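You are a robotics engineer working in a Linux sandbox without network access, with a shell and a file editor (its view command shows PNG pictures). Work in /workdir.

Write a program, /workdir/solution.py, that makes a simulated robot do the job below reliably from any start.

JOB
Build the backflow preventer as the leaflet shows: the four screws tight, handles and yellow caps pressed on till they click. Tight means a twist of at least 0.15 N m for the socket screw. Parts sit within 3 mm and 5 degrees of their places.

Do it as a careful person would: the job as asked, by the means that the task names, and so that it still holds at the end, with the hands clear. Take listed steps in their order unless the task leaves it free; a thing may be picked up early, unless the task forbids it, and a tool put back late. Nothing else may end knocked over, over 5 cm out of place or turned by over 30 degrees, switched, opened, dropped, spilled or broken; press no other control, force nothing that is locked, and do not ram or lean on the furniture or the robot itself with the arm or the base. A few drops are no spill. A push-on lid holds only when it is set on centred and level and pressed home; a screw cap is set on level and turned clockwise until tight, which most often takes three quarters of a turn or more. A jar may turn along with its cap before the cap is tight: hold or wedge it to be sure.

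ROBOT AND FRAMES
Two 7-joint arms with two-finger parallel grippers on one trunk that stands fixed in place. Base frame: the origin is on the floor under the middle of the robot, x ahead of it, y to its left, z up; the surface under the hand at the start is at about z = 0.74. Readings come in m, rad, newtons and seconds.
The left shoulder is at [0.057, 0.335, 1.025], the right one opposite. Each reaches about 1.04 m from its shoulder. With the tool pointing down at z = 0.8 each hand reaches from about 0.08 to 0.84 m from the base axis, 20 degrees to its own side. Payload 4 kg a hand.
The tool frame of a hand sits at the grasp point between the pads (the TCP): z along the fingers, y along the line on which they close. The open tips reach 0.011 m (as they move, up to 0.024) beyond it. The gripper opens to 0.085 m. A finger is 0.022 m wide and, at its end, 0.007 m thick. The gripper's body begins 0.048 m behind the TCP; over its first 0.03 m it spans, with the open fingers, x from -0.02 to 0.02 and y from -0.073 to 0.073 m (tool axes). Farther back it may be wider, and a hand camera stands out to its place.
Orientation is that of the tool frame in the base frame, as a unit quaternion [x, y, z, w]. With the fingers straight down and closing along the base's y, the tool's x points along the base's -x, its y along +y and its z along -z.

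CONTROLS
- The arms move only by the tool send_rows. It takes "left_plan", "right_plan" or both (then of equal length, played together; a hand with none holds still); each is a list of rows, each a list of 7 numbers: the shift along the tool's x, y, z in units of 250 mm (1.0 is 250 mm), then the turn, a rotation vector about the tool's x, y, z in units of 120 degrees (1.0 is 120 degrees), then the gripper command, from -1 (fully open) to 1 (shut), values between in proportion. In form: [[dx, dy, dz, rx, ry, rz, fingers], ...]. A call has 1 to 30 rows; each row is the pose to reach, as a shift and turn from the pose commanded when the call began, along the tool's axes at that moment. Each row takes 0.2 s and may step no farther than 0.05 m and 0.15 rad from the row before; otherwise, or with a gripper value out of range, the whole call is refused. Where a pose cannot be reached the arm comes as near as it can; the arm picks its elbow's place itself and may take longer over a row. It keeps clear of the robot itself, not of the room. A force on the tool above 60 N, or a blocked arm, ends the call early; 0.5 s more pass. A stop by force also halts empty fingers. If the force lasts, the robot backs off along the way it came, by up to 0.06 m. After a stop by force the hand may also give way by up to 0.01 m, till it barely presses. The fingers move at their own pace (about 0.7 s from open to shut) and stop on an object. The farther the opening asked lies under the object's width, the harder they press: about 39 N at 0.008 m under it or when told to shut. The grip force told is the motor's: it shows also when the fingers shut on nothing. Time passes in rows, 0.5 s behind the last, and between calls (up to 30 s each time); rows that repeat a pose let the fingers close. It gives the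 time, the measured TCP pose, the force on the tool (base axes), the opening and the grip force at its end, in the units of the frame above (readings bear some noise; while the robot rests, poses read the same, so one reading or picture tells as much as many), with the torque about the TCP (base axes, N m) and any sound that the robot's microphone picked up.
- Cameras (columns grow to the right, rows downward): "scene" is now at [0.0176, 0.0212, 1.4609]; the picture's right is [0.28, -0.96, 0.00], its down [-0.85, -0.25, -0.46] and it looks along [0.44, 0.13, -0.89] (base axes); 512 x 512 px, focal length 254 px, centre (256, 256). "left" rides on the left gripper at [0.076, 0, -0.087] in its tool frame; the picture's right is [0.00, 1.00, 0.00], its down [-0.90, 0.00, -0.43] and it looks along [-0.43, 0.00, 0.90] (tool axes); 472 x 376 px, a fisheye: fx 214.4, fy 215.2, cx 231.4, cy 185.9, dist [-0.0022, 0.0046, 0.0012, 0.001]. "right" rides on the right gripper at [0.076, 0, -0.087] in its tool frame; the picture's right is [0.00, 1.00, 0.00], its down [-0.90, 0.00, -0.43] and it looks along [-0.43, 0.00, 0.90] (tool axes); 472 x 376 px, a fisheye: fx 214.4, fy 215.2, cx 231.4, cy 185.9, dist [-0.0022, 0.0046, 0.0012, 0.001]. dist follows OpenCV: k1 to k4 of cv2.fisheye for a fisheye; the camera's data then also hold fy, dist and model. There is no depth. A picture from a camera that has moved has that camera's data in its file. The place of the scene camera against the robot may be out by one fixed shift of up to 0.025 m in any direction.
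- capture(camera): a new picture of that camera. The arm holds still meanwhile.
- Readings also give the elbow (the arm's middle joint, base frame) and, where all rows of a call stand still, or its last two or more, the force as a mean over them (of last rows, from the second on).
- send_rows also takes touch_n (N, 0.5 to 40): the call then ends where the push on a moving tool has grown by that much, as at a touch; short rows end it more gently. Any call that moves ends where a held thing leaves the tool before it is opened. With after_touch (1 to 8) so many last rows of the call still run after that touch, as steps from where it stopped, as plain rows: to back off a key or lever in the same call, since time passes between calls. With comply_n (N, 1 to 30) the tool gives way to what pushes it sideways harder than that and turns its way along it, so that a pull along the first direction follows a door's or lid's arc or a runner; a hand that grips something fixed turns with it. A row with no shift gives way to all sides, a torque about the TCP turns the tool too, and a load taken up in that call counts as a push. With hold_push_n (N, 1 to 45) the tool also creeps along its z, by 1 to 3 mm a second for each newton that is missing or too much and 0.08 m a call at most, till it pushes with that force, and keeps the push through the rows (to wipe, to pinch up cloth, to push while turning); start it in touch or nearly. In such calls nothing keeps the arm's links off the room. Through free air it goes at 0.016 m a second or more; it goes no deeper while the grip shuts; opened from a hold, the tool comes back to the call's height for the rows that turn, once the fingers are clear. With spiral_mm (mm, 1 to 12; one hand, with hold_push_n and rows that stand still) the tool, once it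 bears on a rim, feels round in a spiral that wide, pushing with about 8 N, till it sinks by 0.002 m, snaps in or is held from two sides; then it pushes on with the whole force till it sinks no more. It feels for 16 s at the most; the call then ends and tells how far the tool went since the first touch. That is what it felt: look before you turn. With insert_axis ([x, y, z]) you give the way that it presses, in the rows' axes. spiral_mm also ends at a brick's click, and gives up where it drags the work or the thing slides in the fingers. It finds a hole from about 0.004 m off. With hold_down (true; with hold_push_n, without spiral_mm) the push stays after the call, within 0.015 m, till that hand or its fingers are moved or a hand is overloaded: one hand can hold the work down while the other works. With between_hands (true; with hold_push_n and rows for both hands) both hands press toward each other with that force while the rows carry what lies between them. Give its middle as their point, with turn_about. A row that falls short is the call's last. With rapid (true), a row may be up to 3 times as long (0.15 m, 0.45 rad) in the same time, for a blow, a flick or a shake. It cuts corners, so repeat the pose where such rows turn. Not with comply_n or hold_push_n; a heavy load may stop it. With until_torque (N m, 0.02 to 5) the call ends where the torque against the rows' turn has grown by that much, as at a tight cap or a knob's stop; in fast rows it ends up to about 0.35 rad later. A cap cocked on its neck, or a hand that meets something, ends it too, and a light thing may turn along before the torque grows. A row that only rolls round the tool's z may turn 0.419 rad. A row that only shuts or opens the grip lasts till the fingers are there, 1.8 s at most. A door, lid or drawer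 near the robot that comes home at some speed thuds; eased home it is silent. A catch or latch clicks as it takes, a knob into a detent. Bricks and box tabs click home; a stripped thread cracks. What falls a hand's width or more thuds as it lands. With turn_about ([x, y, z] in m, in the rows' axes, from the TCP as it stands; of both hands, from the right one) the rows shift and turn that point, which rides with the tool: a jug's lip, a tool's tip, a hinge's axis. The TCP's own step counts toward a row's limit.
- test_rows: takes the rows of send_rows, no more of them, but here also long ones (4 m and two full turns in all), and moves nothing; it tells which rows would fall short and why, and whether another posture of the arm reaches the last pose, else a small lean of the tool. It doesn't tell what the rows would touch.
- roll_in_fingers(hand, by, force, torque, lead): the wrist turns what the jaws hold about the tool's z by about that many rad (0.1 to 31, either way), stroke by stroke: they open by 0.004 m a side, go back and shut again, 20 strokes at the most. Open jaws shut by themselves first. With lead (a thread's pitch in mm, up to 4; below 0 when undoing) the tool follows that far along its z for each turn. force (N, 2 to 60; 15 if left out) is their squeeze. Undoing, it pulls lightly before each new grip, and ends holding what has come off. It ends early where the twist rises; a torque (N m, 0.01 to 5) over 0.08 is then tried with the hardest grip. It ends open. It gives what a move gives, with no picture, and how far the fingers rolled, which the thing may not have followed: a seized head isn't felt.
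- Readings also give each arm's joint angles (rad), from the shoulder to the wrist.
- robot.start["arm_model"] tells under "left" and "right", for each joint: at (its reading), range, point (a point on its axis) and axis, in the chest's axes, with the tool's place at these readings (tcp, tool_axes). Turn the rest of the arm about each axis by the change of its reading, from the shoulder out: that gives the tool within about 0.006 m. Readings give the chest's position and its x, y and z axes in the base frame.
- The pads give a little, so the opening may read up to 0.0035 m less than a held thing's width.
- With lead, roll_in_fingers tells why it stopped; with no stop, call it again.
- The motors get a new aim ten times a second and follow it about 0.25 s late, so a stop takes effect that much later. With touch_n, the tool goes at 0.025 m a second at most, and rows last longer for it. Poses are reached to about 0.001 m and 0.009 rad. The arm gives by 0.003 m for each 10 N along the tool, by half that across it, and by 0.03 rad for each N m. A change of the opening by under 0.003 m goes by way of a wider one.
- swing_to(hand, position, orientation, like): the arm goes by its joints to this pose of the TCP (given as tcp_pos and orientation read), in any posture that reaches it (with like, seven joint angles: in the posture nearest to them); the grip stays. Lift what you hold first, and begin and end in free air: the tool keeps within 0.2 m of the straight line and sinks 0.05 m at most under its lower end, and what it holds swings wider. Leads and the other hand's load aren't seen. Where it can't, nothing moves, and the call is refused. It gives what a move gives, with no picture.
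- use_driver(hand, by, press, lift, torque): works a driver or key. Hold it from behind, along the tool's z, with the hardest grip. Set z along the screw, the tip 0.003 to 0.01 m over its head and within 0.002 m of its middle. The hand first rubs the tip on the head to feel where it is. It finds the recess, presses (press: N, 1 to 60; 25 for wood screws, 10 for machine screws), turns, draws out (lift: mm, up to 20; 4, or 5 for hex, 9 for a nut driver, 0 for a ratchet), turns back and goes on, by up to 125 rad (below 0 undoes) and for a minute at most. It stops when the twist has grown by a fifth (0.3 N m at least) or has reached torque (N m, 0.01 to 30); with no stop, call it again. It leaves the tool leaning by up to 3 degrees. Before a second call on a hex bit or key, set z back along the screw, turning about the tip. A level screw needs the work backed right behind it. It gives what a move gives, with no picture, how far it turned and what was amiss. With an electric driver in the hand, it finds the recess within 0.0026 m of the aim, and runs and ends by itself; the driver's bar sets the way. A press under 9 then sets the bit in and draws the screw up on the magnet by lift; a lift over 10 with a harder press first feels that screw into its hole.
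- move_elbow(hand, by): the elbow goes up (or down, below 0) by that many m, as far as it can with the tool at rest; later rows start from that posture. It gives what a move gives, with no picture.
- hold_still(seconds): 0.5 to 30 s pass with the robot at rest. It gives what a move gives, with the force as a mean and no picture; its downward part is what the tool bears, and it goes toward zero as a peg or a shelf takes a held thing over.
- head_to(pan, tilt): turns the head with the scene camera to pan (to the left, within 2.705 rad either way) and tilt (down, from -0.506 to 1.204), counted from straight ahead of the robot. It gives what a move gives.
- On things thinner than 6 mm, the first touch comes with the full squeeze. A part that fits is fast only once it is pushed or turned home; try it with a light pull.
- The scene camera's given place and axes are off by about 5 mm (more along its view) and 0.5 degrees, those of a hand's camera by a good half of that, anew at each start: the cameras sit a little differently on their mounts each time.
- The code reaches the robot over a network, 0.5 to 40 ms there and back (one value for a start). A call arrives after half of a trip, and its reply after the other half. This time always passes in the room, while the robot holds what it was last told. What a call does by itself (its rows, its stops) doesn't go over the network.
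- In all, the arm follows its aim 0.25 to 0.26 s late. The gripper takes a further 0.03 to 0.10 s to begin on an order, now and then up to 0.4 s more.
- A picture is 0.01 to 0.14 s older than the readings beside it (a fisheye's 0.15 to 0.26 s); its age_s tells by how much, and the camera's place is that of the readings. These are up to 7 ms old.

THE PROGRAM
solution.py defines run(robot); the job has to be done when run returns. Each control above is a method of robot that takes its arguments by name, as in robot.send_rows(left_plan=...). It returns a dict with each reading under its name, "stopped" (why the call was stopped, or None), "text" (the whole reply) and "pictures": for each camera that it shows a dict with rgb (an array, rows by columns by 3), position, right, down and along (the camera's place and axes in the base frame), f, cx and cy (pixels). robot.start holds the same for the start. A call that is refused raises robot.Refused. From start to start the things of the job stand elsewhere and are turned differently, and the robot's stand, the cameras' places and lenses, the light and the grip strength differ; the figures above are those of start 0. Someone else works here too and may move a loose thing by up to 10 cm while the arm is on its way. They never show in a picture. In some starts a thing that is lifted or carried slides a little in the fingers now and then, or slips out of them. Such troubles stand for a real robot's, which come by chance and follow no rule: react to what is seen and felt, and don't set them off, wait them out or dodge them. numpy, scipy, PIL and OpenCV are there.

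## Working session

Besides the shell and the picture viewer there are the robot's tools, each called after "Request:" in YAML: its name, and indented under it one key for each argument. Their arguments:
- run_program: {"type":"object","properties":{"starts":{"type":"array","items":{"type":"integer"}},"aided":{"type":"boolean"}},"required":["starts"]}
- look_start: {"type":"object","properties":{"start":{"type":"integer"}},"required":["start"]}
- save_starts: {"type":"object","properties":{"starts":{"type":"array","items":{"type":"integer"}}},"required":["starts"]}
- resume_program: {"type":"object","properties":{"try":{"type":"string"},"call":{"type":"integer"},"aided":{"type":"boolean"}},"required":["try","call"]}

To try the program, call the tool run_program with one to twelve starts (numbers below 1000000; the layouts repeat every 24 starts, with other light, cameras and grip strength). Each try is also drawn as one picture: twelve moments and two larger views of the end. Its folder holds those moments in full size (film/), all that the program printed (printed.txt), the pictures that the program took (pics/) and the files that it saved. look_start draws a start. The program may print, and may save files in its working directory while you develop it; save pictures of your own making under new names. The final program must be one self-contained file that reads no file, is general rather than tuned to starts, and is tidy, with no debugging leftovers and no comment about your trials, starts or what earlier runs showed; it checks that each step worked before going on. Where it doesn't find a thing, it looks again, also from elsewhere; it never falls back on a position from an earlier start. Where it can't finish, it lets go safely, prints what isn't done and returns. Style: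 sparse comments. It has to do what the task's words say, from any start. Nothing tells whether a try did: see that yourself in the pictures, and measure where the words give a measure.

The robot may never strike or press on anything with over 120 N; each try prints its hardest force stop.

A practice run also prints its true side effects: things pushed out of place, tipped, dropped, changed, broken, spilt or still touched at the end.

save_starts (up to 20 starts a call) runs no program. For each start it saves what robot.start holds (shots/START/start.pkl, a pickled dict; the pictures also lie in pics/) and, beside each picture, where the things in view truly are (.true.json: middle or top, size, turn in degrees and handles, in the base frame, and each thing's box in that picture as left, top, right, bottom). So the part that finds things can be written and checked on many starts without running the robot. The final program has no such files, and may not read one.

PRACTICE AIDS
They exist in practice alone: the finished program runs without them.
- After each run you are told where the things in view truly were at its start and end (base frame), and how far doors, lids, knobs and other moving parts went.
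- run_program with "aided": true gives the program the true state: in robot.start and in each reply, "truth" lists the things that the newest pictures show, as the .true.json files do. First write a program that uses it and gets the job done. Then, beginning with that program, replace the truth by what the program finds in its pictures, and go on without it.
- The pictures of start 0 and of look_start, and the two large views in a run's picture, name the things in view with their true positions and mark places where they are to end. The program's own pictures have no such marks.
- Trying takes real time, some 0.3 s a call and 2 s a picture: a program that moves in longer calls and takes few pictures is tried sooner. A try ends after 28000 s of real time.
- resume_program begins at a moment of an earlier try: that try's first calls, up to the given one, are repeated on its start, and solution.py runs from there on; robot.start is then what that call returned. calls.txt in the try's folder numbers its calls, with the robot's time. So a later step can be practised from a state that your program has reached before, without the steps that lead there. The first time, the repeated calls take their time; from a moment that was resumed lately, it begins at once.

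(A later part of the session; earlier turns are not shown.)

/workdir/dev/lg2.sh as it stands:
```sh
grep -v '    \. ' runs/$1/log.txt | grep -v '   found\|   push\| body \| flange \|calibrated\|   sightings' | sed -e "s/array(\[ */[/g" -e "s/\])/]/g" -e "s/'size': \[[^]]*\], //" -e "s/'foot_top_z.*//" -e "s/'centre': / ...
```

Request:
run_program:
  starts: [12,13,14,15,16,17,18,19,20,21,22,23]
  aided: true

```text
start 12: the program ran to its end; ended at 1056 s after 342 calls; force stops 0; side effects: bf cover on the floor; picture: runs/030_start12/film.png
truly, at the start (base frame, m): check seat middle [0.697, 0.148, 0.75], turned -41.0 degrees; check poppet middle [0.529, 0.211, 0.756], turned -100.0 degrees; check seat middle [0.412, -0.18, 0.75], turned 176.0 degrees; check poppet middle [0.563, 0.033, 0.756], turned 71.0 degrees; cover gasket middle [0.547, 0.336, 0.759], turned -94.0 degrees; domed cover middle [0.425, 0.29, 0.756], turned -90.0 degrees; socket screw middle [0.388, 0.066, 0.756], turned -152.0 degrees; socket screw middle [0.439, -0.003, 0.756], turned -146.0 degrees; socket screw middle [0.382, -0.074, 0.756], turned -43.0 degrees; socket screw middle [0.385, -0.004, 0.756], turned -11.0 degrees; wing handle middle [0.464, 0.108, 0.749], turned -115.0 degrees; wing handle middle [0.541, 0.145, 0.749], turned -123.0 degrees; test cap middle [0.465, -0.044, 0.748], turned 0.0 degrees; test cap middle [0.484, 0.227, 0.748], turned 88.0 degrees; test cap middle [0.606, -0.023, 0.748], turned 136.0 degrees; screw block middle [0.53, -0.095, 0.753], turned -90.0 degrees
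truly, at the end (base frame, m): check seat middle [0.697, 0.148, 0.75], turned -41.0 degrees; check poppet middle [0.529, 0.211, 0.756], turned -100.0 degrees; check seat middle [0.412, -0.18, 0.75], turned 176.0 degrees; check poppet middle [0.563, 0.033, 0.756], turned 71.0 degrees; cover gasket middle [0.645, 0.09, 0.801], turned 90.0 degrees; domed cover middle [-0.254, 0.403, 0.016], turned 112.0 degrees; socket screw middle [0.388, 0.066, 0.756], turned -152.0 degrees; socket screw middle [0.439, -0.003, 0.756], turned -146.0 degrees; socket screw middle [0.382, -0.074, 0.756], turned -43.0 degrees; socket screw middle [0.385, -0.004, 0.756], turned -11.0 degrees; wing handle middle [0.471, 0.103, 0.749], turned -114.0 degrees; wing handle middle [0.541, 0.145, 0.749], turned -123.0 degrees; test cap middle [0.465, -0.044, 0.748], turned 0.0 degrees; test cap middle [0.484, 0.227, 0.748], turned 88.0 degrees; test cap middle [0.606, -0.023, 0.748], turned 136.0 degrees; green drip tube middle [0.463, -0.418, 0.744]
GAVE UP coverU a cover was not found

start 13: the program ran to its end; ended at 679 s after 274 calls; force stops 0; side effects: none; picture: runs/030_start13/film.png
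truly, at the start (base frame, m): check seat middle [0.392, -0.124, 0.75], turned -107.0 degrees; check poppet middle [0.417, 0.044, 0.756], turned 163.0 degrees; check seat middle [0.491, 0.033, 0.75], turned 77.0 degrees; check poppet middle [0.364, 0.078, 0.756], turned -90.0 degrees; cover gasket middle [0.511, 0.278, 0.759], turned -91.0 degrees; domed cover middle [0.376, 0.271, 0.756], turned -95.0 degrees; socket screw middle [0.458, 0.176, 0.756], turned 156.0 degrees; socket screw middle [0.512, 0.143, 0.756], turned 19.0 degrees; socket screw middle [0.5, 0.095, 0.756], turned 132.0 degrees; socket screw middle [0.467, -0.024, 0.756], turned 23.0 degrees; wing handle middle [0.563, -0.186, 0.749], turned 15.0 degrees; wing handle middle [0.415, 0.125, 0.749], turned -90.0 degrees; test cap middle [0.347, -0.055, 0.748], turned 162.0 degrees; test cap middle [0.403, -0.031, 0.748], turned -159.0 degrees; test cap middle [0.434, -0.205, 0.748], turned -143.0 degrees; screw block middle [0.48, -0.145, 0.753], turned -90.0 degrees
truly, at the end (base frame, m): check seat middle [0.392, -0.124, 0.75], turned -107.0 degrees; check poppet middle [0.417, 0.044, 0.756], turned 163.0 degrees; check seat middle [0.491, 0.033, 0.75], turned 77.0 degrees; check poppet middle [0.364, 0.078, 0.756], turned -90.0 degrees; cover gasket middle [0.595, 0.04, 0.801], turned -90.0 degrees; domed cover middle [0.595, 0.04, 0.819], turned -90.0 degrees; socket screw middle [0.458, 0.176, 0.756], turned 156.0 degrees; socket screw middle [0.512, 0.143, 0.756], turned 19.0 degrees; socket screw middle [0.577, -0.018, 0.816], turned 132.0 degrees; socket screw middle [0.334, 0.16, 0.756], turned 16.0 degrees; wing handle middle [0.563, -0.186, 0.749], turned 15.0 degrees; wing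 handle middle [0.415, 0.125, 0.749], turned -90.0 degrees; test cap middle [0.595, 0.13, 0.805], turned 127.0 degrees; test cap middle [0.52, 0.03, 0.748], turned 160.0 degrees; test cap middle [0.434, -0.205, 0.748], turned -143.0 degrees; blue plug middle [0.512, -0.536, 0.747], turned -90.0 degrees

start 14: the program ran to its end; ended at 833 s after 317 calls; force stops 0; side effects: none; picture: runs/030_start14/film.png
truly, at the start (base frame, m): check seat middle [0.33, -0.23, 0.75], turned -175.0 degrees; check poppet middle [0.634, -0.095, 0.756], turned -23.0 degrees; check seat middle [0.552, -0.048, 0.75], turned 42.0 degrees; check poppet middle [0.352, -0.092, 0.756], turned 69.0 degrees; cover gasket middle [0.434, 0.142, 0.759], turned -125.0 degrees; domed cover middle [0.412, 0.02, 0.756], turned -5.0 degrees; socket screw middle [0.354, -0.18, 0.756], turned 108.0 degrees; socket screw middle [0.425, -0.043, 0.756], turned -53.0 degrees; socket screw middle [0.526, -0.16, 0.756], turned -113.0 degrees; socket screw middle [0.542, 0.05, 0.756], turned 107.0 degrees; wing handle middle [0.548, 0.093, 0.749], turned 154.0 degrees; wing handle middle [0.548, -0.261, 0.749], turned -4.0 degrees; test cap middle [0.313, 0.138, 0.748], turned -123.0 degrees; test cap middle [0.397, -0.251, 0.748], turned 149.0 degrees; test cap middle [0.502, -0.061, 0.748], turned -64.0 degrees; tee hex key middle [0.601, 0.223, 0.808], turned 9.0 degrees
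truly, at the end (base frame, m): check seat middle [0.33, -0.23, 0.75], turned -175.0 degrees; check poppet middle [0.634, -0.095, 0.756], turned -23.0 degrees; check seat middle [0.552, -0.048, 0.75], turned 42.0 degrees; check poppet middle [0.352, -0.092, 0.756], turned 69.0 degrees; cover gasket middle [0.595, -0.01, 0.801], turned -90.0 degrees; domed cover middle [0.595, -0.01, 0.819], turned 90.0 degrees; socket screw middle [0.354, -0.18, 0.756], turned 108.0 degrees; socket screw middle [0.419, -0.062, 0.745], turned -29.0 degrees; socket screw middle [0.526, -0.16, 0.756], turned -113.0 degrees; socket screw middle [0.542, 0.05, 0.756], turned 107.0 degrees; wing handle middle [0.595, 0.12, 0.807], turned -90.0 degrees; wing handle middle [0.548, -0.261, 0.749], turned -4.0 degrees; test cap middle [0.313, 0.138, 0.748], turned -123.0 degrees; test cap middle [0.397, -0.251, 0.748], turned 149.0 degrees; test cap middle [0.509, -0.072, 0.748], turned -49.0 degrees; green drip tube middle [0.412, -0.518, 0.744]

start 15: the program ran to its end; ended at 892 s after 308 calls; force stops 0; side effects: none; picture: runs/030_start15/film.png
truly, at the start (base frame, m): check seat middle [0.347, -0.128, 0.75], turned 134.0 degrees; check poppet middle [0.281, -0.17, 0.756], turned 14.0 degrees; check seat middle [0.327, -0.067, 0.75], turned 94.0 degrees; check poppet middle [0.376, 0.113, 0.756], turned 174.0 degrees; cover gasket middle [0.421, 0.225, 0.759], turned -120.0 degrees; domed cover middle [0.293, 0.152, 0.756], turned -92.0 degrees; socket screw middle [0.259, -0.093, 0.756], turned -50.0 degrees; socket screw middle [0.397, 0.046, 0.756], turned -141.0 degrees; socket screw middle [0.449, 0.084, 0.756], turned 58.0 degrees; socket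 screw middle [0.454, 0.012, 0.756], turned -83.0 degrees; wing handle middle [0.291, -0.232, 0.749], turned 84.0 degrees; wing handle middle [0.378, -0.265, 0.749], turned 79.0 degrees; test cap middle [0.41, -0.038, 0.748], turned 178.0 degrees; test cap middle [0.348, -0.187, 0.748], turned -53.0 degrees; test cap middle [0.292, 0.029, 0.748], turned 45.0 degrees; tee hex key middle [0.581, 0.2, 0.808], turned -5.0 degrees
truly, at the end (base frame, m): check seat middle [0.347, -0.128, 0.75], turned 134.0 degrees; check poppet middle [0.281, -0.17, 0.756], turned 14.0 degrees; check seat middle [0.327, -0.067, 0.75], turned 94.0 degrees; check poppet middle [0.407, 0.062, 0.752], turned 113.0 degrees; cover gasket middle [0.487, 0.13, 0.741], turned -79.0 degrees; domed cover middle [0.546, -0.01, 0.816], turned 90.0 degrees; socket screw middle [0.259, -0.093, 0.756], turned -50.0 degrees; socket screw middle [0.397, 0.046, 0.756], turned -140.0 degrees; socket screw middle [0.449, 0.084, 0.756], turned 58.0 degrees; socket screw middle [0.465, -0.004, 0.745], turned -114.0 degrees; wing handle middle [0.291, -0.232, 0.749], turned 84.0 degrees; wing handle middle [0.378, -0.265, 0.749], turned 79.0 degrees; test cap middle [0.41, -0.038, 0.748], turned 178.0 degrees; test cap middle [0.348, -0.187, 0.748], turned -53.0 degrees; test cap middle [0.292, 0.029, 0.748], turned 45.0 degrees; blue plug middle [0.462, -0.586, 0.747], turned -90.0 degrees
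GAVE UP gasket* the fingers missed the gasket

start 16: the program ran to its end; ended at 817 s after 320 calls; force stops 0; side effects: none; picture: runs/030_start16/film.png
truly, at the start (base frame, m): check seat middle [0.374, 0.133, 0.75], turned 52.0 degrees; check seat middle [0.404, -0.125, 0.75], turned -179.0 degrees; check poppet middle [0.543, 0.108, 0.756], turned 13.0 degrees; cover gasket middle [0.504, 0.346, 0.759], turned -79.0 degrees; domed cover middle [0.404, 0.322, 0.756], turned -86.0 degrees; socket screw middle [0.59, -0.125, 0.756], turned -17.0 degrees; socket screw middle [0.526, 0.196, 0.756], turned -167.0 degrees; socket screw middle [0.542, 0.066, 0.756], turned -80.0 degrees; socket screw middle [0.39, 0.074, 0.756], turned 27.0 degrees; wing handle middle [0.447, 0.044, 0.749], turned 36.0 degrees; wing handle middle [0.457, 0.189, 0.749], turned -71.0 degrees; test cap middle [0.592, 0.222, 0.748], turned -180.0 degrees; test cap middle [0.577, 0.056, 0.748], turned 125.0 degrees; test cap middle [0.455, 0.121, 0.748], turned -144.0 degrees; gasket rest middle [0.504, 0.346, 0.749], turned -79.0 degrees; screw block middle [0.53, -0.045, 0.753], turned -90.0 degrees
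truly, at the end (base frame, m): check seat middle [0.374, 0.133, 0.75], turned 52.0 degrees; check poppet middle [0.677, 0.253, 0.756], turned 78.0 degrees; check seat middle [0.404, -0.125, 0.75], turned -179.0 degrees; check poppet middle [0.543, 0.108, 0.756], turned 13.0 degrees; cover gasket middle [0.644, 0.14, 0.801], turned -90.0 degrees; domed cover middle [0.645, 0.14, 0.819], turned 90.0 degrees; socket screw middle [0.59, -0.125, 0.756], turned -17.0 degrees; socket screw middle [0.627, 0.198, 0.816], turned 160.0 degrees; socket screw middle [0.542, 0.066, 0.756], turned -80.0 degrees; wing handle middle [0.447, 0.044, 0.749], turned 36.0 degrees; wing handle middle [0.457, 0.189, 0.749], turned -71.0 degrees; test cap middle [0.592, 0.222, 0.748], turned -180.0 degrees; test cap middle [0.595, 0.14, 0.805], turned 125.0 degrees; test cap middle [0.455, 0.119, 0.748], turned -147.0 degrees; blue plug middle [0.562, -0.436, 0.747], turned -90.0 degrees; green drip tube middle [0.462, -0.368, 0.744]

start 17: the program ran to its end; ended at 831 s after 322 calls; force stops 0; side effects: none; picture: runs/030_start17/film.png
truly, at the start (base frame, m): check seat middle [0.489, 0.301, 0.75], turned 66.0 degrees; check poppet middle [0.306, -0.073, 0.756], turned 73.0 degrees; check seat middle [0.366, -0.105, 0.75], turned 67.0 degrees; check poppet middle [0.488, -0.076, 0.756], turned 178.0 degrees; cover gasket middle [0.417, 0.235, 0.759], turned -92.0 degrees; domed cover middle [0.297, 0.297, 0.756], turned 134.0 degrees; socket screw middle [0.302, 0.042, 0.756], turned 114.0 degrees; socket screw middle [0.406, 0.133, 0.756], turned 49.0 degrees; socket screw middle [0.365, -0.162, 0.756], turned 75.0 degrees; socket screw middle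 [0.306, -0.283, 0.756], turned -178.0 degrees; wing handle middle [0.387, 0.03, 0.749], turned 3.0 degrees; wing handle middle [0.483, 0.087, 0.749], turned -30.0 degrees; test cap middle [0.416, 0.07, 0.748], turned -143.0 degrees; test cap middle [0.553, -0.18, 0.748], turned -66.0 degrees; test cap middle [0.342, 0.188, 0.748], turned 132.0 degrees; tee hex key middle [0.578, 0.35, 0.808], turned 11.0 degrees
truly, at the end (base frame, m): check seat middle [0.489, 0.301, 0.75], turned 66.0 degrees; check poppet middle [0.306, -0.073, 0.756], turned 73.0 degrees; check seat middle [0.366, -0.105, 0.75], turned 67.0 degrees; check poppet middle [0.488, -0.076, 0.756], turned 178.0 degrees; cover gasket middle [0.545, 0.09, 0.801], turned -90.0 degrees; domed cover middle [0.544, 0.09, 0.819], turned -90.0 degrees; socket screw middle [0.302, 0.042, 0.756], turned 114.0 degrees; socket screw middle [0.365, -0.162, 0.756], turned 75.0 degrees; wing handle middle [0.545, 0.22, 0.807], turned -90.0 degrees; wing handle middle [0.483, 0.087, 0.749], turned -30.0 degrees; test cap middle [0.386, 0.078, 0.748], turned -175.0 degrees; test cap middle [0.553, -0.18, 0.748], turned -66.0 degrees; test cap middle [0.342, 0.187, 0.748], turned 132.0 degrees; blue plug middle [0.462, -0.486, 0.747], turned -90.0 degrees; green plug middle [0.461, -0.442, 0.747], turned -90.0 degrees; green drip tube middle [0.362, -0.418, 0.744]

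start 18: the program ran to its end; ended at 1488 s after 531 calls; force stops 0; side effects: none; picture: runs/030_start18/film.png
truly, at the start (base frame, m): check seat middle [0.383, 0.033, 0.75], turned -178.0 degrees; check poppet middle [0.644, 0.179, 0.756], turned 149.0 degrees; check seat middle [0.39, -0.049, 0.75], turned -48.0 degrees; check poppet middle [0.539, -0.015, 0.756], turned -64.0 degrees; cover gasket middle [0.503, 0.309, 0.759], turned -81.0 degrees; domed cover middle [0.376, 0.283, 0.756], turned -102.0 degrees; socket screw middle [0.419, 0.081, 0.756], turned 57.0 degrees; socket screw middle [0.334, -0.081, 0.756], turned 39.0 degrees; socket screw middle [0.659, 0.107, 0.756], turned -53.0 degrees; socket screw middle [0.456, 0.164, 0.756], turned 92.0 degrees; wing handle middle [0.534, 0.046, 0.749], turned -135.0 degrees; wing handle middle [0.35, 0.153, 0.749], turned 86.0 degrees; test cap middle [0.528, 0.103, 0.748], turned -44.0 degrees; test cap middle [0.576, -0.149, 0.748], turned -2.0 degrees; test cap middle [0.406, -0.147, 0.748], turned -41.0 degrees; tee hex key middle [0.613, 0.313, 0.808], turned -11.0 degrees
truly, at the end (base frame, m): check seat middle [0.383, 0.033, 0.75], turned -178.0 degrees; check poppet middle [0.648, 0.167, 0.756], turned 85.0 degrees; check seat middle [0.39, -0.049, 0.75], turned -48.0 degrees; check poppet middle [0.539, -0.015, 0.756], turned -64.0 degrees; cover gasket middle [0.596, 0.091, 0.801], turned -90.0 degrees; domed cover middle [0.595, 0.089, 0.819], turned 90.0 degrees; socket screw middle [0.419, 0.081, 0.756], turned 57.0 degrees; socket screw middle [0.334, -0.081, 0.756], turned 39.0 degrees; socket screw middle [0.659, 0.107, 0.756], turned -53.0 degrees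; socket screw middle [0.472, 0.152, 0.745], turned 19.0 degrees; wing handle middle [0.534, 0.046, 0.749], turned -135.0 degrees; wing handle middle [0.595, -0.04, 0.807], turned 90.0 degrees; test cap middle [0.528, 0.103, 0.748], turned -44.0 degrees; test cap middle [0.595, 0.18, 0.805], turned -4.0 degrees; test cap middle [0.406, -0.147, 0.748], turned -41.0 degrees; blue plug middle [0.512, -0.486, 0.747], turned -90.0 degrees

start 19: the program ran to its end; ended at 1402 s after 503 calls; force stops 0; side effects: none; picture: runs/030_start19/film.png
truly, at the start (base frame, m): check seat middle [0.336, -0.201, 0.75], turned 83.0 degrees; check poppet middle [0.543, 0.161, 0.756], turned 6.0 degrees; check seat middle [0.389, -0.132, 0.75], turned 145.0 degrees; check poppet middle [0.476, -0.014, 0.756], turned 75.0 degrees; cover gasket middle [0.472, 0.253, 0.759], turned -91.0 degrees; domed cover middle [0.373, 0.25, 0.756], turned 109.0 degrees; socket screw middle [0.334, -0.093, 0.756], turned 137.0 degrees; socket screw middle [0.371, -0.062, 0.756], turned -21.0 degrees; socket screw middle [0.472, 0.049, 0.756], turned 76.0 degrees; socket screw middle [0.538, -0.16, 0.756], turned -150.0 degrees; wing handle middle [0.381, 0.052, 0.749], turned -109.0 degrees; wing handle middle [0.396, -0.2, 0.749], turned 141.0 degrees; test cap middle [0.347, 0.11, 0.748], turned -77.0 degrees; test cap middle [0.492, 0.107, 0.748], turned -136.0 degrees; test cap middle [0.568, -0.024, 0.748], turned 91.0 degrees; yellow plug middle [0.512, -0.308, 0.747], turned -90.0 degrees
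truly, at the end (base frame, m): check seat middle [0.595, 0.062, 0.8], turned 83.0 degrees; check poppet middle [0.595, 0.062, 0.814], turned -9.0 degrees; check seat middle [0.595, 0.019, 0.8], turned 168.0 degrees; check poppet middle [0.596, 0.019, 0.814], turned 154.0 degrees; cover gasket middle [0.472, 0.253, 0.759], turned -91.0 degrees; domed cover middle [0.373, 0.25, 0.756], turned 109.0 degrees; socket screw middle [0.334, -0.093, 0.756], turned 137.0 degrees; socket screw middle [0.371, -0.062, 0.756], turned -21.0 degrees; socket screw middle [0.472, 0.049, 0.756], turned 76.0 degrees; socket screw middle [0.538, -0.16, 0.756], turned -150.0 degrees; wing handle middle [0.381, 0.052, 0.749], turned -109.0 degrees; wing handle middle [0.396, -0.2, 0.749], turned 141.0 degrees; test cap middle [0.347, 0.11, 0.748], turned -77.0 degrees; test cap middle [0.492, 0.107, 0.748], turned -136.0 degrees; test cap middle [0.568, -0.024, 0.748], turned 91.0 degrees; blue plug middle [0.512, -0.536, 0.747], turned -90.0 degrees

start 20: the program ran to its end; ended at 833 s after 309 calls; force stops 0; side effects: none; picture: runs/030_start20/film.png
truly, at the start (base frame, m): check seat middle [0.386, -0.063, 0.75], turned 75.0 degrees; check poppet middle [0.568, 0.159, 0.756], turned 100.0 degrees; check seat middle [0.346, 0.251, 0.75], turned -2.0 degrees; check poppet middle [0.444, -0.094, 0.756], turned -95.0 degrees; cover gasket middle [0.526, 0.293, 0.759], turned -89.0 degrees; domed cover middle [0.439, 0.312, 0.756], turned -98.0 degrees; socket screw middle [0.596, 0.03, 0.756], turned 107.0 degrees; socket screw middle [0.551, 0.102, 0.756], turned -81.0 degrees; socket screw middle [0.624, -0.181, 0.756], turned -28.0 degrees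; socket screw middle [0.668, -0.115, 0.756], turned 163.0 degrees; wing handle middle [0.46, 0.073, 0.749], turned 63.0 degrees; wing handle middle [0.375, 0.068, 0.749], turned 69.0 degrees; test cap middle [0.643, -0.147, 0.748], turned 175.0 degrees; tee hex key middle [0.642, 0.308, 0.808], turned 8.0 degrees; gasket rest middle [0.526, 0.293, 0.749], turned -89.0 degrees; yellow drip tube middle [0.462, -0.234, 0.744]
truly, at the end (base frame, m): check seat middle [0.386, -0.063, 0.75], turned 75.0 degrees; check poppet middle [0.6, 0.128, 0.753], turned 1.0 degrees; check seat middle [0.346, 0.251, 0.75], turned -2.0 degrees; check poppet middle [0.444, -0.094, 0.756], turned -95.0 degrees; cover gasket middle [0.645, 0.091, 0.801], turned -90.0 degrees; domed cover middle [0.644, 0.091, 0.819], turned 90.0 degrees; socket screw middle [0.596, 0.03, 0.756], turned 107.0 degrees; socket screw middle [0.551, 0.102, 0.756], turned -81.0 degrees; socket screw middle [0.624, -0.181, 0.756], turned -28.0 degrees; socket screw middle [0.668, -0.115, 0.756], turned 163.0 degrees; wing handle middle [0.46, 0.073, 0.749], turned 63.0 degrees; wing handle middle [0.375, 0.068, 0.749], turned 69.0 degrees; test cap middle [0.595, 0.09, 0.805], turned -35.0 degrees; test cap middle [0.684, 0.117, 0.748], turned -39.0 degrees; test cap middle [0.696, 0.011, 0.748], turned -54.0 degrees; green drip tube middle [0.463, -0.418, 0.744]

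start 21: the program ran to its end; ended at 806 s after 310 calls; force stops 0; side effects: none; picture: runs/030_start21/film.png
truly, at the start (base frame, m): check seat middle [0.321, 0.111, 0.75], turned 175.0 degrees; check poppet middle [0.356, 0.03, 0.756], turned 68.0 degrees; check seat middle [0.454, 0.086, 0.75], turned -167.0 degrees; check poppet middle [0.385, -0.022, 0.756], turned 157.0 degrees; cover gasket middle [0.441, 0.274, 0.759], turned -100.0 degrees; domed cover middle [0.271, 0.225, 0.756], turned 70.0 degrees; socket screw middle [0.311, -0.032, 0.756], turned -165.0 degrees; socket screw middle [0.401, 0.076, 0.756], turned 21.0 degrees; socket screw middle [0.42, 0.129, 0.756], turned -174.0 degrees; socket screw middle [0.28, -0.181, 0.756], turned -99.0 degrees; wing handle middle [0.256, 0.082, 0.749], turned -140.0 degrees; wing handle middle [0.55, -0.065, 0.749], turned -57.0 degrees; test cap middle [0.237, 0.02, 0.748], turned -76.0 degrees; test cap middle [0.465, 0.151, 0.748], turned 152.0 degrees; test cap middle [0.271, -0.091, 0.748], turned -70.0 degrees; tee hex key middle [0.577, 0.249, 0.808], turned -22.0 degrees
truly, at the end (base frame, m): check seat middle [0.31, -0.016, 0.75], turned -67.0 degrees; check poppet middle [0.406, 0.003, 0.756], turned 84.0 degrees; check seat middle [0.454, 0.086, 0.75], turned -167.0 degrees; check poppet middle [0.39, -0.037, 0.756], turned 101.0 degrees; cover gasket middle [0.495, 0.04, 0.801], turned -90.0 degrees; domed cover middle [0.495, 0.04, 0.819], turned 90.0 degrees; socket screw middle [0.308, -0.076, 0.745], turned -164.0 degrees; socket screw middle [0.401, 0.076, 0.756], turned 21.0 degrees; socket screw middle [0.42, 0.127, 0.756], turned -149.0 degrees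; socket screw middle [0.28, -0.181, 0.756], turned -99.0 degrees; wing handle middle [0.495, -0.09, 0.807], turned -90.0 degrees; wing handle middle [0.55, -0.065, 0.749], turned -57.0 degrees; test cap middle [0.237, 0.02, 0.748], turned -76.0 degrees; test cap middle [0.465, 0.151, 0.748], turned 152.0 degrees; test cap middle [0.271, -0.091, 0.748], turned -70.0 degrees; blue plug middle [0.412, -0.536, 0.747], turned -90.0 degrees
GAVE UP screw* the screw slipped out of the fingers

start 22: the program ran to its end; ended at 862 s after 328 calls; force stops 0; side effects: none; picture: runs/030_start22/film.png
truly, at the start (base frame, m): check seat middle [0.529, 0.137, 0.75], turned 146.0 degrees; check poppet middle [0.792, 0.104, 0.756], turned -175.0 degrees; check seat middle [0.601, 0.085, 0.75], turned -9.0 degrees; check poppet middle [0.699, 0.053, 0.756], turned -40.0 degrees; cover gasket middle [0.439, 0.216, 0.759], turned -41.0 degrees; domed cover middle [0.392, 0.133, 0.756], turned -46.0 degrees; socket screw middle [0.543, 0.064, 0.756], turned -124.0 degrees; socket screw middle [0.594, 0.147, 0.756], turned 154.0 degrees; socket screw middle [0.693, -0.123, 0.756], turned -109.0 degrees; socket screw middle [0.71, -0.181, 0.756], turned 178.0 degrees; wing handle middle [0.611, -0.07, 0.749], turned 17.0 degrees; wing handle middle [0.484, -0.01, 0.749], turned 125.0 degrees; test cap middle [0.389, 0.049, 0.748], turned -123.0 degrees; test cap middle [0.682, -0.207, 0.748], turned 172.0 degrees; test cap middle [0.596, -0.001, 0.748], turned 53.0 degrees; tee hex key middle [0.534, 0.403, 0.808], turned 44.0 degrees
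truly, at the end (base frame, m): check seat middle [0.661, 0.181, 0.8], turned 84.0 degrees; check poppet middle [0.792, 0.104, 0.756], turned -175.0 degrees; check seat middle [0.691, 0.151, 0.8], turned -24.0 degrees; check poppet middle [0.691, 0.151, 0.814], turned -3.0 degrees; cover gasket middle [0.439, 0.216, 0.759], turned -41.0 degrees; domed cover middle [0.392, 0.133, 0.756], turned -46.0 degrees; socket screw middle [0.543, 0.064, 0.756], turned -124.0 degrees; socket screw middle [0.627, 0.139, 0.745], turned 106.0 degrees; socket screw middle [0.693, -0.123, 0.756], turned -109.0 degrees; socket screw middle [0.71, -0.181, 0.756], turned 178.0 degrees; wing handle middle [0.611, -0.07, 0.749], turned 17.0 degrees; wing handle middle [0.484, -0.01, 0.749], turned 125.0 degrees; test cap middle [0.389, 0.049, 0.748], turned -123.0 degrees; test cap middle [0.682, -0.207, 0.748], turned 172.0 degrees; test cap middle [0.596, -0.001, 0.748], turned 53.0 degrees; tee hex key middle [0.534, 0.403, 0.808], turned 44.0 degrees

start 23: the program ran to its end; ended at 1009 s after 359 calls; force stops 0; side effects: none; picture: runs/030_start23/film.png
truly, at the start (base frame, m): check seat middle [0.628, -0.135, 0.75], turned 92.0 degrees; check poppet middle [0.629, 0.027, 0.756], turned 150.0 degrees; check seat middle [0.527, 0.175, 0.75], turned 57.0 degrees; check poppet middle [0.65, 0.102, 0.756], turned -91.0 degrees; cover gasket middle [0.42, 0.219, 0.759], turned -52.0 degrees; domed cover middle [0.364, 0.146, 0.756], turned -44.0 degrees; socket screw middle [0.699, -0.094, 0.756], turned -158.0 degrees; socket screw middle [0.534, 0.074, 0.756], turned -38.0 degrees; socket screw middle [0.591, -0.087, 0.756], turned -29.0 degrees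; wing handle middle [0.874, -0.01, 0.749], turned 32.0 degrees; wing handle middle [0.663, -0.057, 0.749], turned -48.0 degrees; test cap middle [0.452, 0.032, 0.748], turned 65.0 degrees; test cap middle [0.533, 0.024, 0.748], turned -115.0 degrees; tee hex key middle [0.491, 0.361, 0.808], turned 53.0 degrees; gasket rest middle [0.42, 0.219, 0.749], turned -52.0 degrees; key block middle [0.491, 0.361, 0.761], turned 53.0 degrees
truly, at the end (base frame, m): check seat middle [0.628, -0.135, 0.75], turned 92.0 degrees; check poppet middle [0.629, 0.027, 0.756], turned 150.0 degrees; check seat middle [0.527, 0.175, 0.75], turned 57.0 degrees; check poppet middle [0.663, 0.108, 0.756], turned -59.0 degrees; cover gasket middle [0.37, 0.173, 0.759], turned -41.0 degrees; domed cover middle [0.356, 0.139, 0.756], turned -41.0 degrees; socket screw middle [0.699, -0.094, 0.756], turned -158.0 degrees; socket screw middle [0.718, 0.073, 0.756], turned -23.0 degrees; socket screw middle [0.502, 0.099, 0.756], turned -133.0 degrees; socket screw middle [0.647, 0.22, 0.816], turned 3.0 degrees; wing handle middle [0.874, -0.01, 0.749], turned 32.0 degrees; wing handle middle [0.663, -0.057, 0.749], turned -48.0 degrees; test cap middle [0.452, 0.032, 0.748], turned 65.0 degrees; test cap middle [0.801, -0.057, 0.748], turned -77.0 degrees; test cap middle [0.533, 0.024, 0.748], turned -115.0 degrees; tee hex key middle [0.491, 0.361, 0.808], turned 53.0 degrees
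GAVE UP gasket* the fingers missed the gasket
GAVE UP cover* something is in the hand's way
```

```bash
cd /workdir; cat > dev/lg3.sh <<'E'
bash dev/lg2.sh $1 400 | grep -v "^ flat\|^ prop\|close look\|inspect\|  later\| later " | awk '/SIGHTING/{if(s++)next} !/SIGHTING/{if($0!~/EXAMINED/)s=0} {print}' | sed -e "s/'yaw': //" -e "s/'tilt': /t/" -e 's/ @[0-9]*//' -e 's/\([0-9]\.[0-9]\)[0-9]\([] ,]\)/\1\2/g' | cut -c1-${2:-150}
E
for s in 12 15 23; do echo "=== $s"; bash dev/lg3.sh 030_start$s; done
```

```text
=== 12
 92.7 ITEM gasket None
 92.7 PLAN gasket left cost 8.0 tilt 0.0 w 56+14 [-97.4 246.0 -42. ] -> [0. 0. 0.] tilt 0.00
 162.2 DONE gasket
 162.2 PLAN cover right cost 8.4 tilt 0.7 w 56+14 [-219.6 200.5 -60. ] -> [-260. 60. 9.3] tilt 0.95
 239.2 EXAMINED cover 4 ([435.9, 123.2, 766.1], [0.2, -0.1, -0.9]) TRUE {[0.435, 0.124, 0.766], -20.0, t163, 
 239.2 ITEM coverU None
 239.2 PLAN cover right cost 24.5 tilt 0.2 w 56+14 [-212.3 35.5 -18.9] -> [-245. 105. -29.] tilt 0.00
 349.8 EXAMINED cover 4 ([400.3, 194.7, 755.5 ], [0., 0., -1.]) TRUE {[0.4, 0.195, 0.756], 119.0, t180, 
 349.8 PLAN cover right cost 18.3 tilt 0.9 w 56+14 [-244.7 104.3 -29. ] -> [-287.4 75.8 -1.9] tilt 1.16
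 457.2 EXAMINED cover 4 None TRUE {[-0.254, 0.403, 0.016], 112.0, t0, 
 512.2 SIGHTING cover 0.1 [529.2 361.6 755.5 ] [-0. 0. -1.]
 581.3 EXAMINED cover 4 None TRUE {[-0.254, 0.403, 0.016], 112.0, t0, 
 686.1 EXAMINED cover 4 None TRUE {[-0.254, 0.403, 0.016], 112.0, t0, 
 759.3 EXAMINED cover 4 None TRUE {[-0.254, 0.403, 0.016], 112.0, t0, 
 832.9 EXAMINED cover 4 None TRUE {[-0.254, 0.403, 0.016], 112.0, t0, 
 947.7 EXAMINED cover 4 None TRUE {[-0.254, 0.403, 0.016], 112.0, t0, 
1018.1 EXAMINED cover 4 None TRUE {[-0.254, 0.403, 0.016], 112.0, t0, 
1018.1 TROUBLE a cover was not found
1052.5 GAVE UP coverU a cover was not found
=== 15
 95.7 ITEM gasket* 18
 95.7 PLAN gasket right cost 7.5 tilt 0.0 w 56+14 [-123.4 234.4 -42. ] -> [0. 0. 0.] tilt 0.00
 149.8 DROPPED gasket [526.4 14.5 884.5 ]
 150.5 TROUBLE dropped
 172.3 SIGHTING gasket 0.6 [484.0 68.7 741.6 ] [0. 0. 1.]
 234.8 EXAMINED gasket 4 ([483.6 , 68.1, 741.6 ], [0., 0., 1.]) TRUE {[0.484, 0.068, 0.741], -84.0, t180, 
 234.8 PLAN gasket right cost 24.2 tilt 0.5 w 0+0 [-61.4 77.8 -60. ] -> None tilt 0.50
 334.0 EXAMINED gasket 4 ([486.8, 89.1, 741.6 ], [0., 0., 1.]) TRUE {[0.487, 0.089, 0.741], -80.0, t180, 
 334.0 PLAN gasket right cost 24.2 tilt 0.5 w 0+0 [-58.1 98.9 -60. ] -> None tilt 0.50
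 430.7 EXAMINED gasket 4 ([487.8, 110.9, 741.6 ], [0., 0., 1.]) TRUE {[0.488, 0.111, 0.741], -80.0, t180, 
 430.7 PLAN gasket right cost 23.5 tilt 0.5 w 0+0 [-57.2 120.6 -60. ] -> None tilt 0.50
 529.4 EXAMINED gasket 4 ([486.3, 130.7, 741.6 ], [0., 0., 1.]) TRUE {[0.486, 0.131, 0.741], -78.0, t180, 
 529.4 PLAN gasket right cost 11.0 tilt 0.0 w 19+14 [-58.7 140.4 -60. ] -> [0. 0. 0.] tilt 0.00
 577.1 gap 0.0
 580.9 TROUBLE the fingers missed the gasket
 601.9 SIGHTING gasket 0.5 [486.5 130.7 741.6 ] [0. 0. 1.]
 671.6 EXAMINED gasket 4 ([486.3, 130.5 , 741.6 ], [0., 0., 1.]) TRUE {[0.486, 0.131, 0.741], -79.0, t180, 
 671.6 PLAN gasket right cost 13.3 tilt 0.0 w 19+14 [-58.6 140.2 -60. ] -> [0. 0. 0.] tilt 0.00
 717.3 gap 0.1
 720.6 TROUBLE the fingers missed the gasket
 724.5 GAVE UP gasket* the fingers missed the gasket
 724.5 PLAN cover right cost 10.6 tilt 0.5 w 80+14 [-251.6 162.0 -60. ] -> [-260. 120. -32.4] tilt 0.81
 815.6 EXAMINED cover 4 ([307.3, 163.3, 755.5 ], [0., 0., 1.]) TRUE {[0.307, 0.163, 0.756], -58.0, t0, 
 815.6 ITEM coverS None
 815.6 PLAN cover right cost 2.6 tilt 0.1 w 56+14 [-237.7 173. -60. ] -> [0. 0. 3.] tilt 0.15
 886.9 DONE coverS
=== 23
 93.4 ITEM gasket* 9
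 93.4 PLAN gasket left cost 8.4 tilt 0.0 w 56+14 [-143.1 218.6 -42. ] -> [0. 0. 0.] tilt 0.00
 143.7 DROPPED gasket [418.6 218.7 879.5 ]
 144.4 TROUBLE dropped
 167.2 SIGHTING gasket 0.3 [372.1 177.5 741.6 ] [0. 0. 1.]
 238.1 EXAMINED gasket 4 ([379.5, 181.1, 760.7], [0.3, 0.3, 0.8]) TRUE {[0.378, 0.179, 0.759], -43.0, t140, 
 238.1 PLAN gasket left cost 6.2 tilt 0.5 w 19+14 [-199.2 219.6 -40.6] -> [-260. -45. -60.] tilt 0.00
 288.1 gap 0.0
 291.6 TROUBLE the fingers missed the gasket
 311.4 SIGHTING gasket 0.3 [370.3 175.7 741.6 ] [0. 0. 1.]
 382.0 EXAMINED gasket 4 ([377.3, 178.6, 760.8], [0.3, 0.3, 0.8]) TRUE {[0.376, 0.177, 0.759], -42.0, t139, 
 382.0 PLAN gasket left cost 12.7 tilt 0.5 w 19+14 [-202.5 219.3 -40.5] -> [-260. -45. -60.] tilt 0.00
 425.8 gap 0.1
 429.2 TROUBLE the fingers missed the gasket
 432.8 GAVE UP gasket* the fingers missed the gasket
 432.8 ITEM cover* 18
 432.8 PLAN cover left cost 1.3 tilt 0.1 w 56+14 [-234.7 206.4 -60. ] -> [0. 0. 3.] tilt 0.15
 441.3 TROUBLE the cover is not where it was
 462.8 SIGHTING cover 0.2 [360.4 141.8 755.5 ] [0. 0. 1.]
 535.5 EXAMINED cover 4 ([360.5, 141.5, 755.5 ], [0., 0., 1.]) TRUE {[0.361, 0.141, 0.756], -41.0, t0, 
 535.5 PLAN cover left cost 1.3 tilt 0.1 w 56+14 [-239.8 205. -60. ] -> [0. 0. 3.] tilt 0.15
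 583.3 TROUBLE something is in the hand's way
 604.5 SIGHTING cover 0.3 [357.8 140.4 755.5 ] [0. 0. 1.]
 676.1 EXAMINED cover 4 ([358.0, 140.0, 755.5 ], [0., 0., 1.]) TRUE {[0.358, 0.1, 0.756], -41.0, t0, 
 676.1 PLAN cover left cost 7.3 tilt 0.1 w 56+14 [-242.7 205.7 -60. ] -> [0. 0. 3.] tilt 0.15
 723.9 TROUBLE something is in the hand's way
 728.0 GAVE UP cover* something is in the hand's way
 728.0 ITEM screw* 12
 728.0 PLAN screw left cost 0.0 tilt 0.0 w 13+14 [-164.4 34.8 -60. ] -> [-18. -58. -1.] tilt 0.00
 744.2 DROPPED screw [703.2 112.5 828.4 ]
 745.0 TROUBLE dropped
 765.9 SIGHTING screw 0.4 [593.7 68.2 744.9 ] [-0.9 -0.3 0.1]
 842.2 EXAMINED screw 4 ([594.0, 68.3, 744.9 ], [-0.9, -0.3, 0.1]) TRUE {[0.593, 0.068, 0.745], -65.0, t83, 
 842.2 PLAN screw left cost 10.1 tilt 0.6 w 13+14 [-111.8 -19.2 -57.0] -> [-170. 75. -60.] tilt 0.79
 942.8 EXAMINED screw 4 ([501.6, 98.5, 756.5 ], [0., 0., 1.]) TRUE {[0.502, 0.099, 0.756], -133.0, t0, 
 942.8 PLAN screw left cost 0.1 tilt 0.0 w 13+14 [-238.7 -119.6 -60. ] -> [18. 58. -1.] tilt 0.00
1004.4 DONE screw*
```

```bash
cd /workdir; wc -l src/*.py; ls runs | tail -20; cat dev/lg3.sh
```

```text
   204 src/a_geometry.py
    33 src/b_models.py
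   168 src/c_vision.py
   277 src/d_arm.py
   540 src/e_finding.py
   202 src/f_planning.py
   811 src/g_job.py
  2235 total
029_start20
029_start3
029_start4
029_start5
029_start6
029_start7
029_start8
029_start9
030_start12
030_start13
030_start14
030_start15
030_start16
030_start17
030_start18
030_start19
030_start20
030_start21
030_start22
030_start23
bash dev/lg2.sh $1 400 | grep -v "^ flat\|^ prop\|close look\|inspect\|  later\| later " | awk '/SIGHTING/{if(s++)next} !/SIGHTING/{if($0!~/EXAMINED/)s=0} {print}' | sed -e "s/'yaw': //" -e "s/'tilt': /t/" -e 's/ @[0-9]*//' -e 's/\([0-9]\.[0-9]\)[0-9]\([] ,]\)/\1\2/g' | cut -c1-${2:-150}
```

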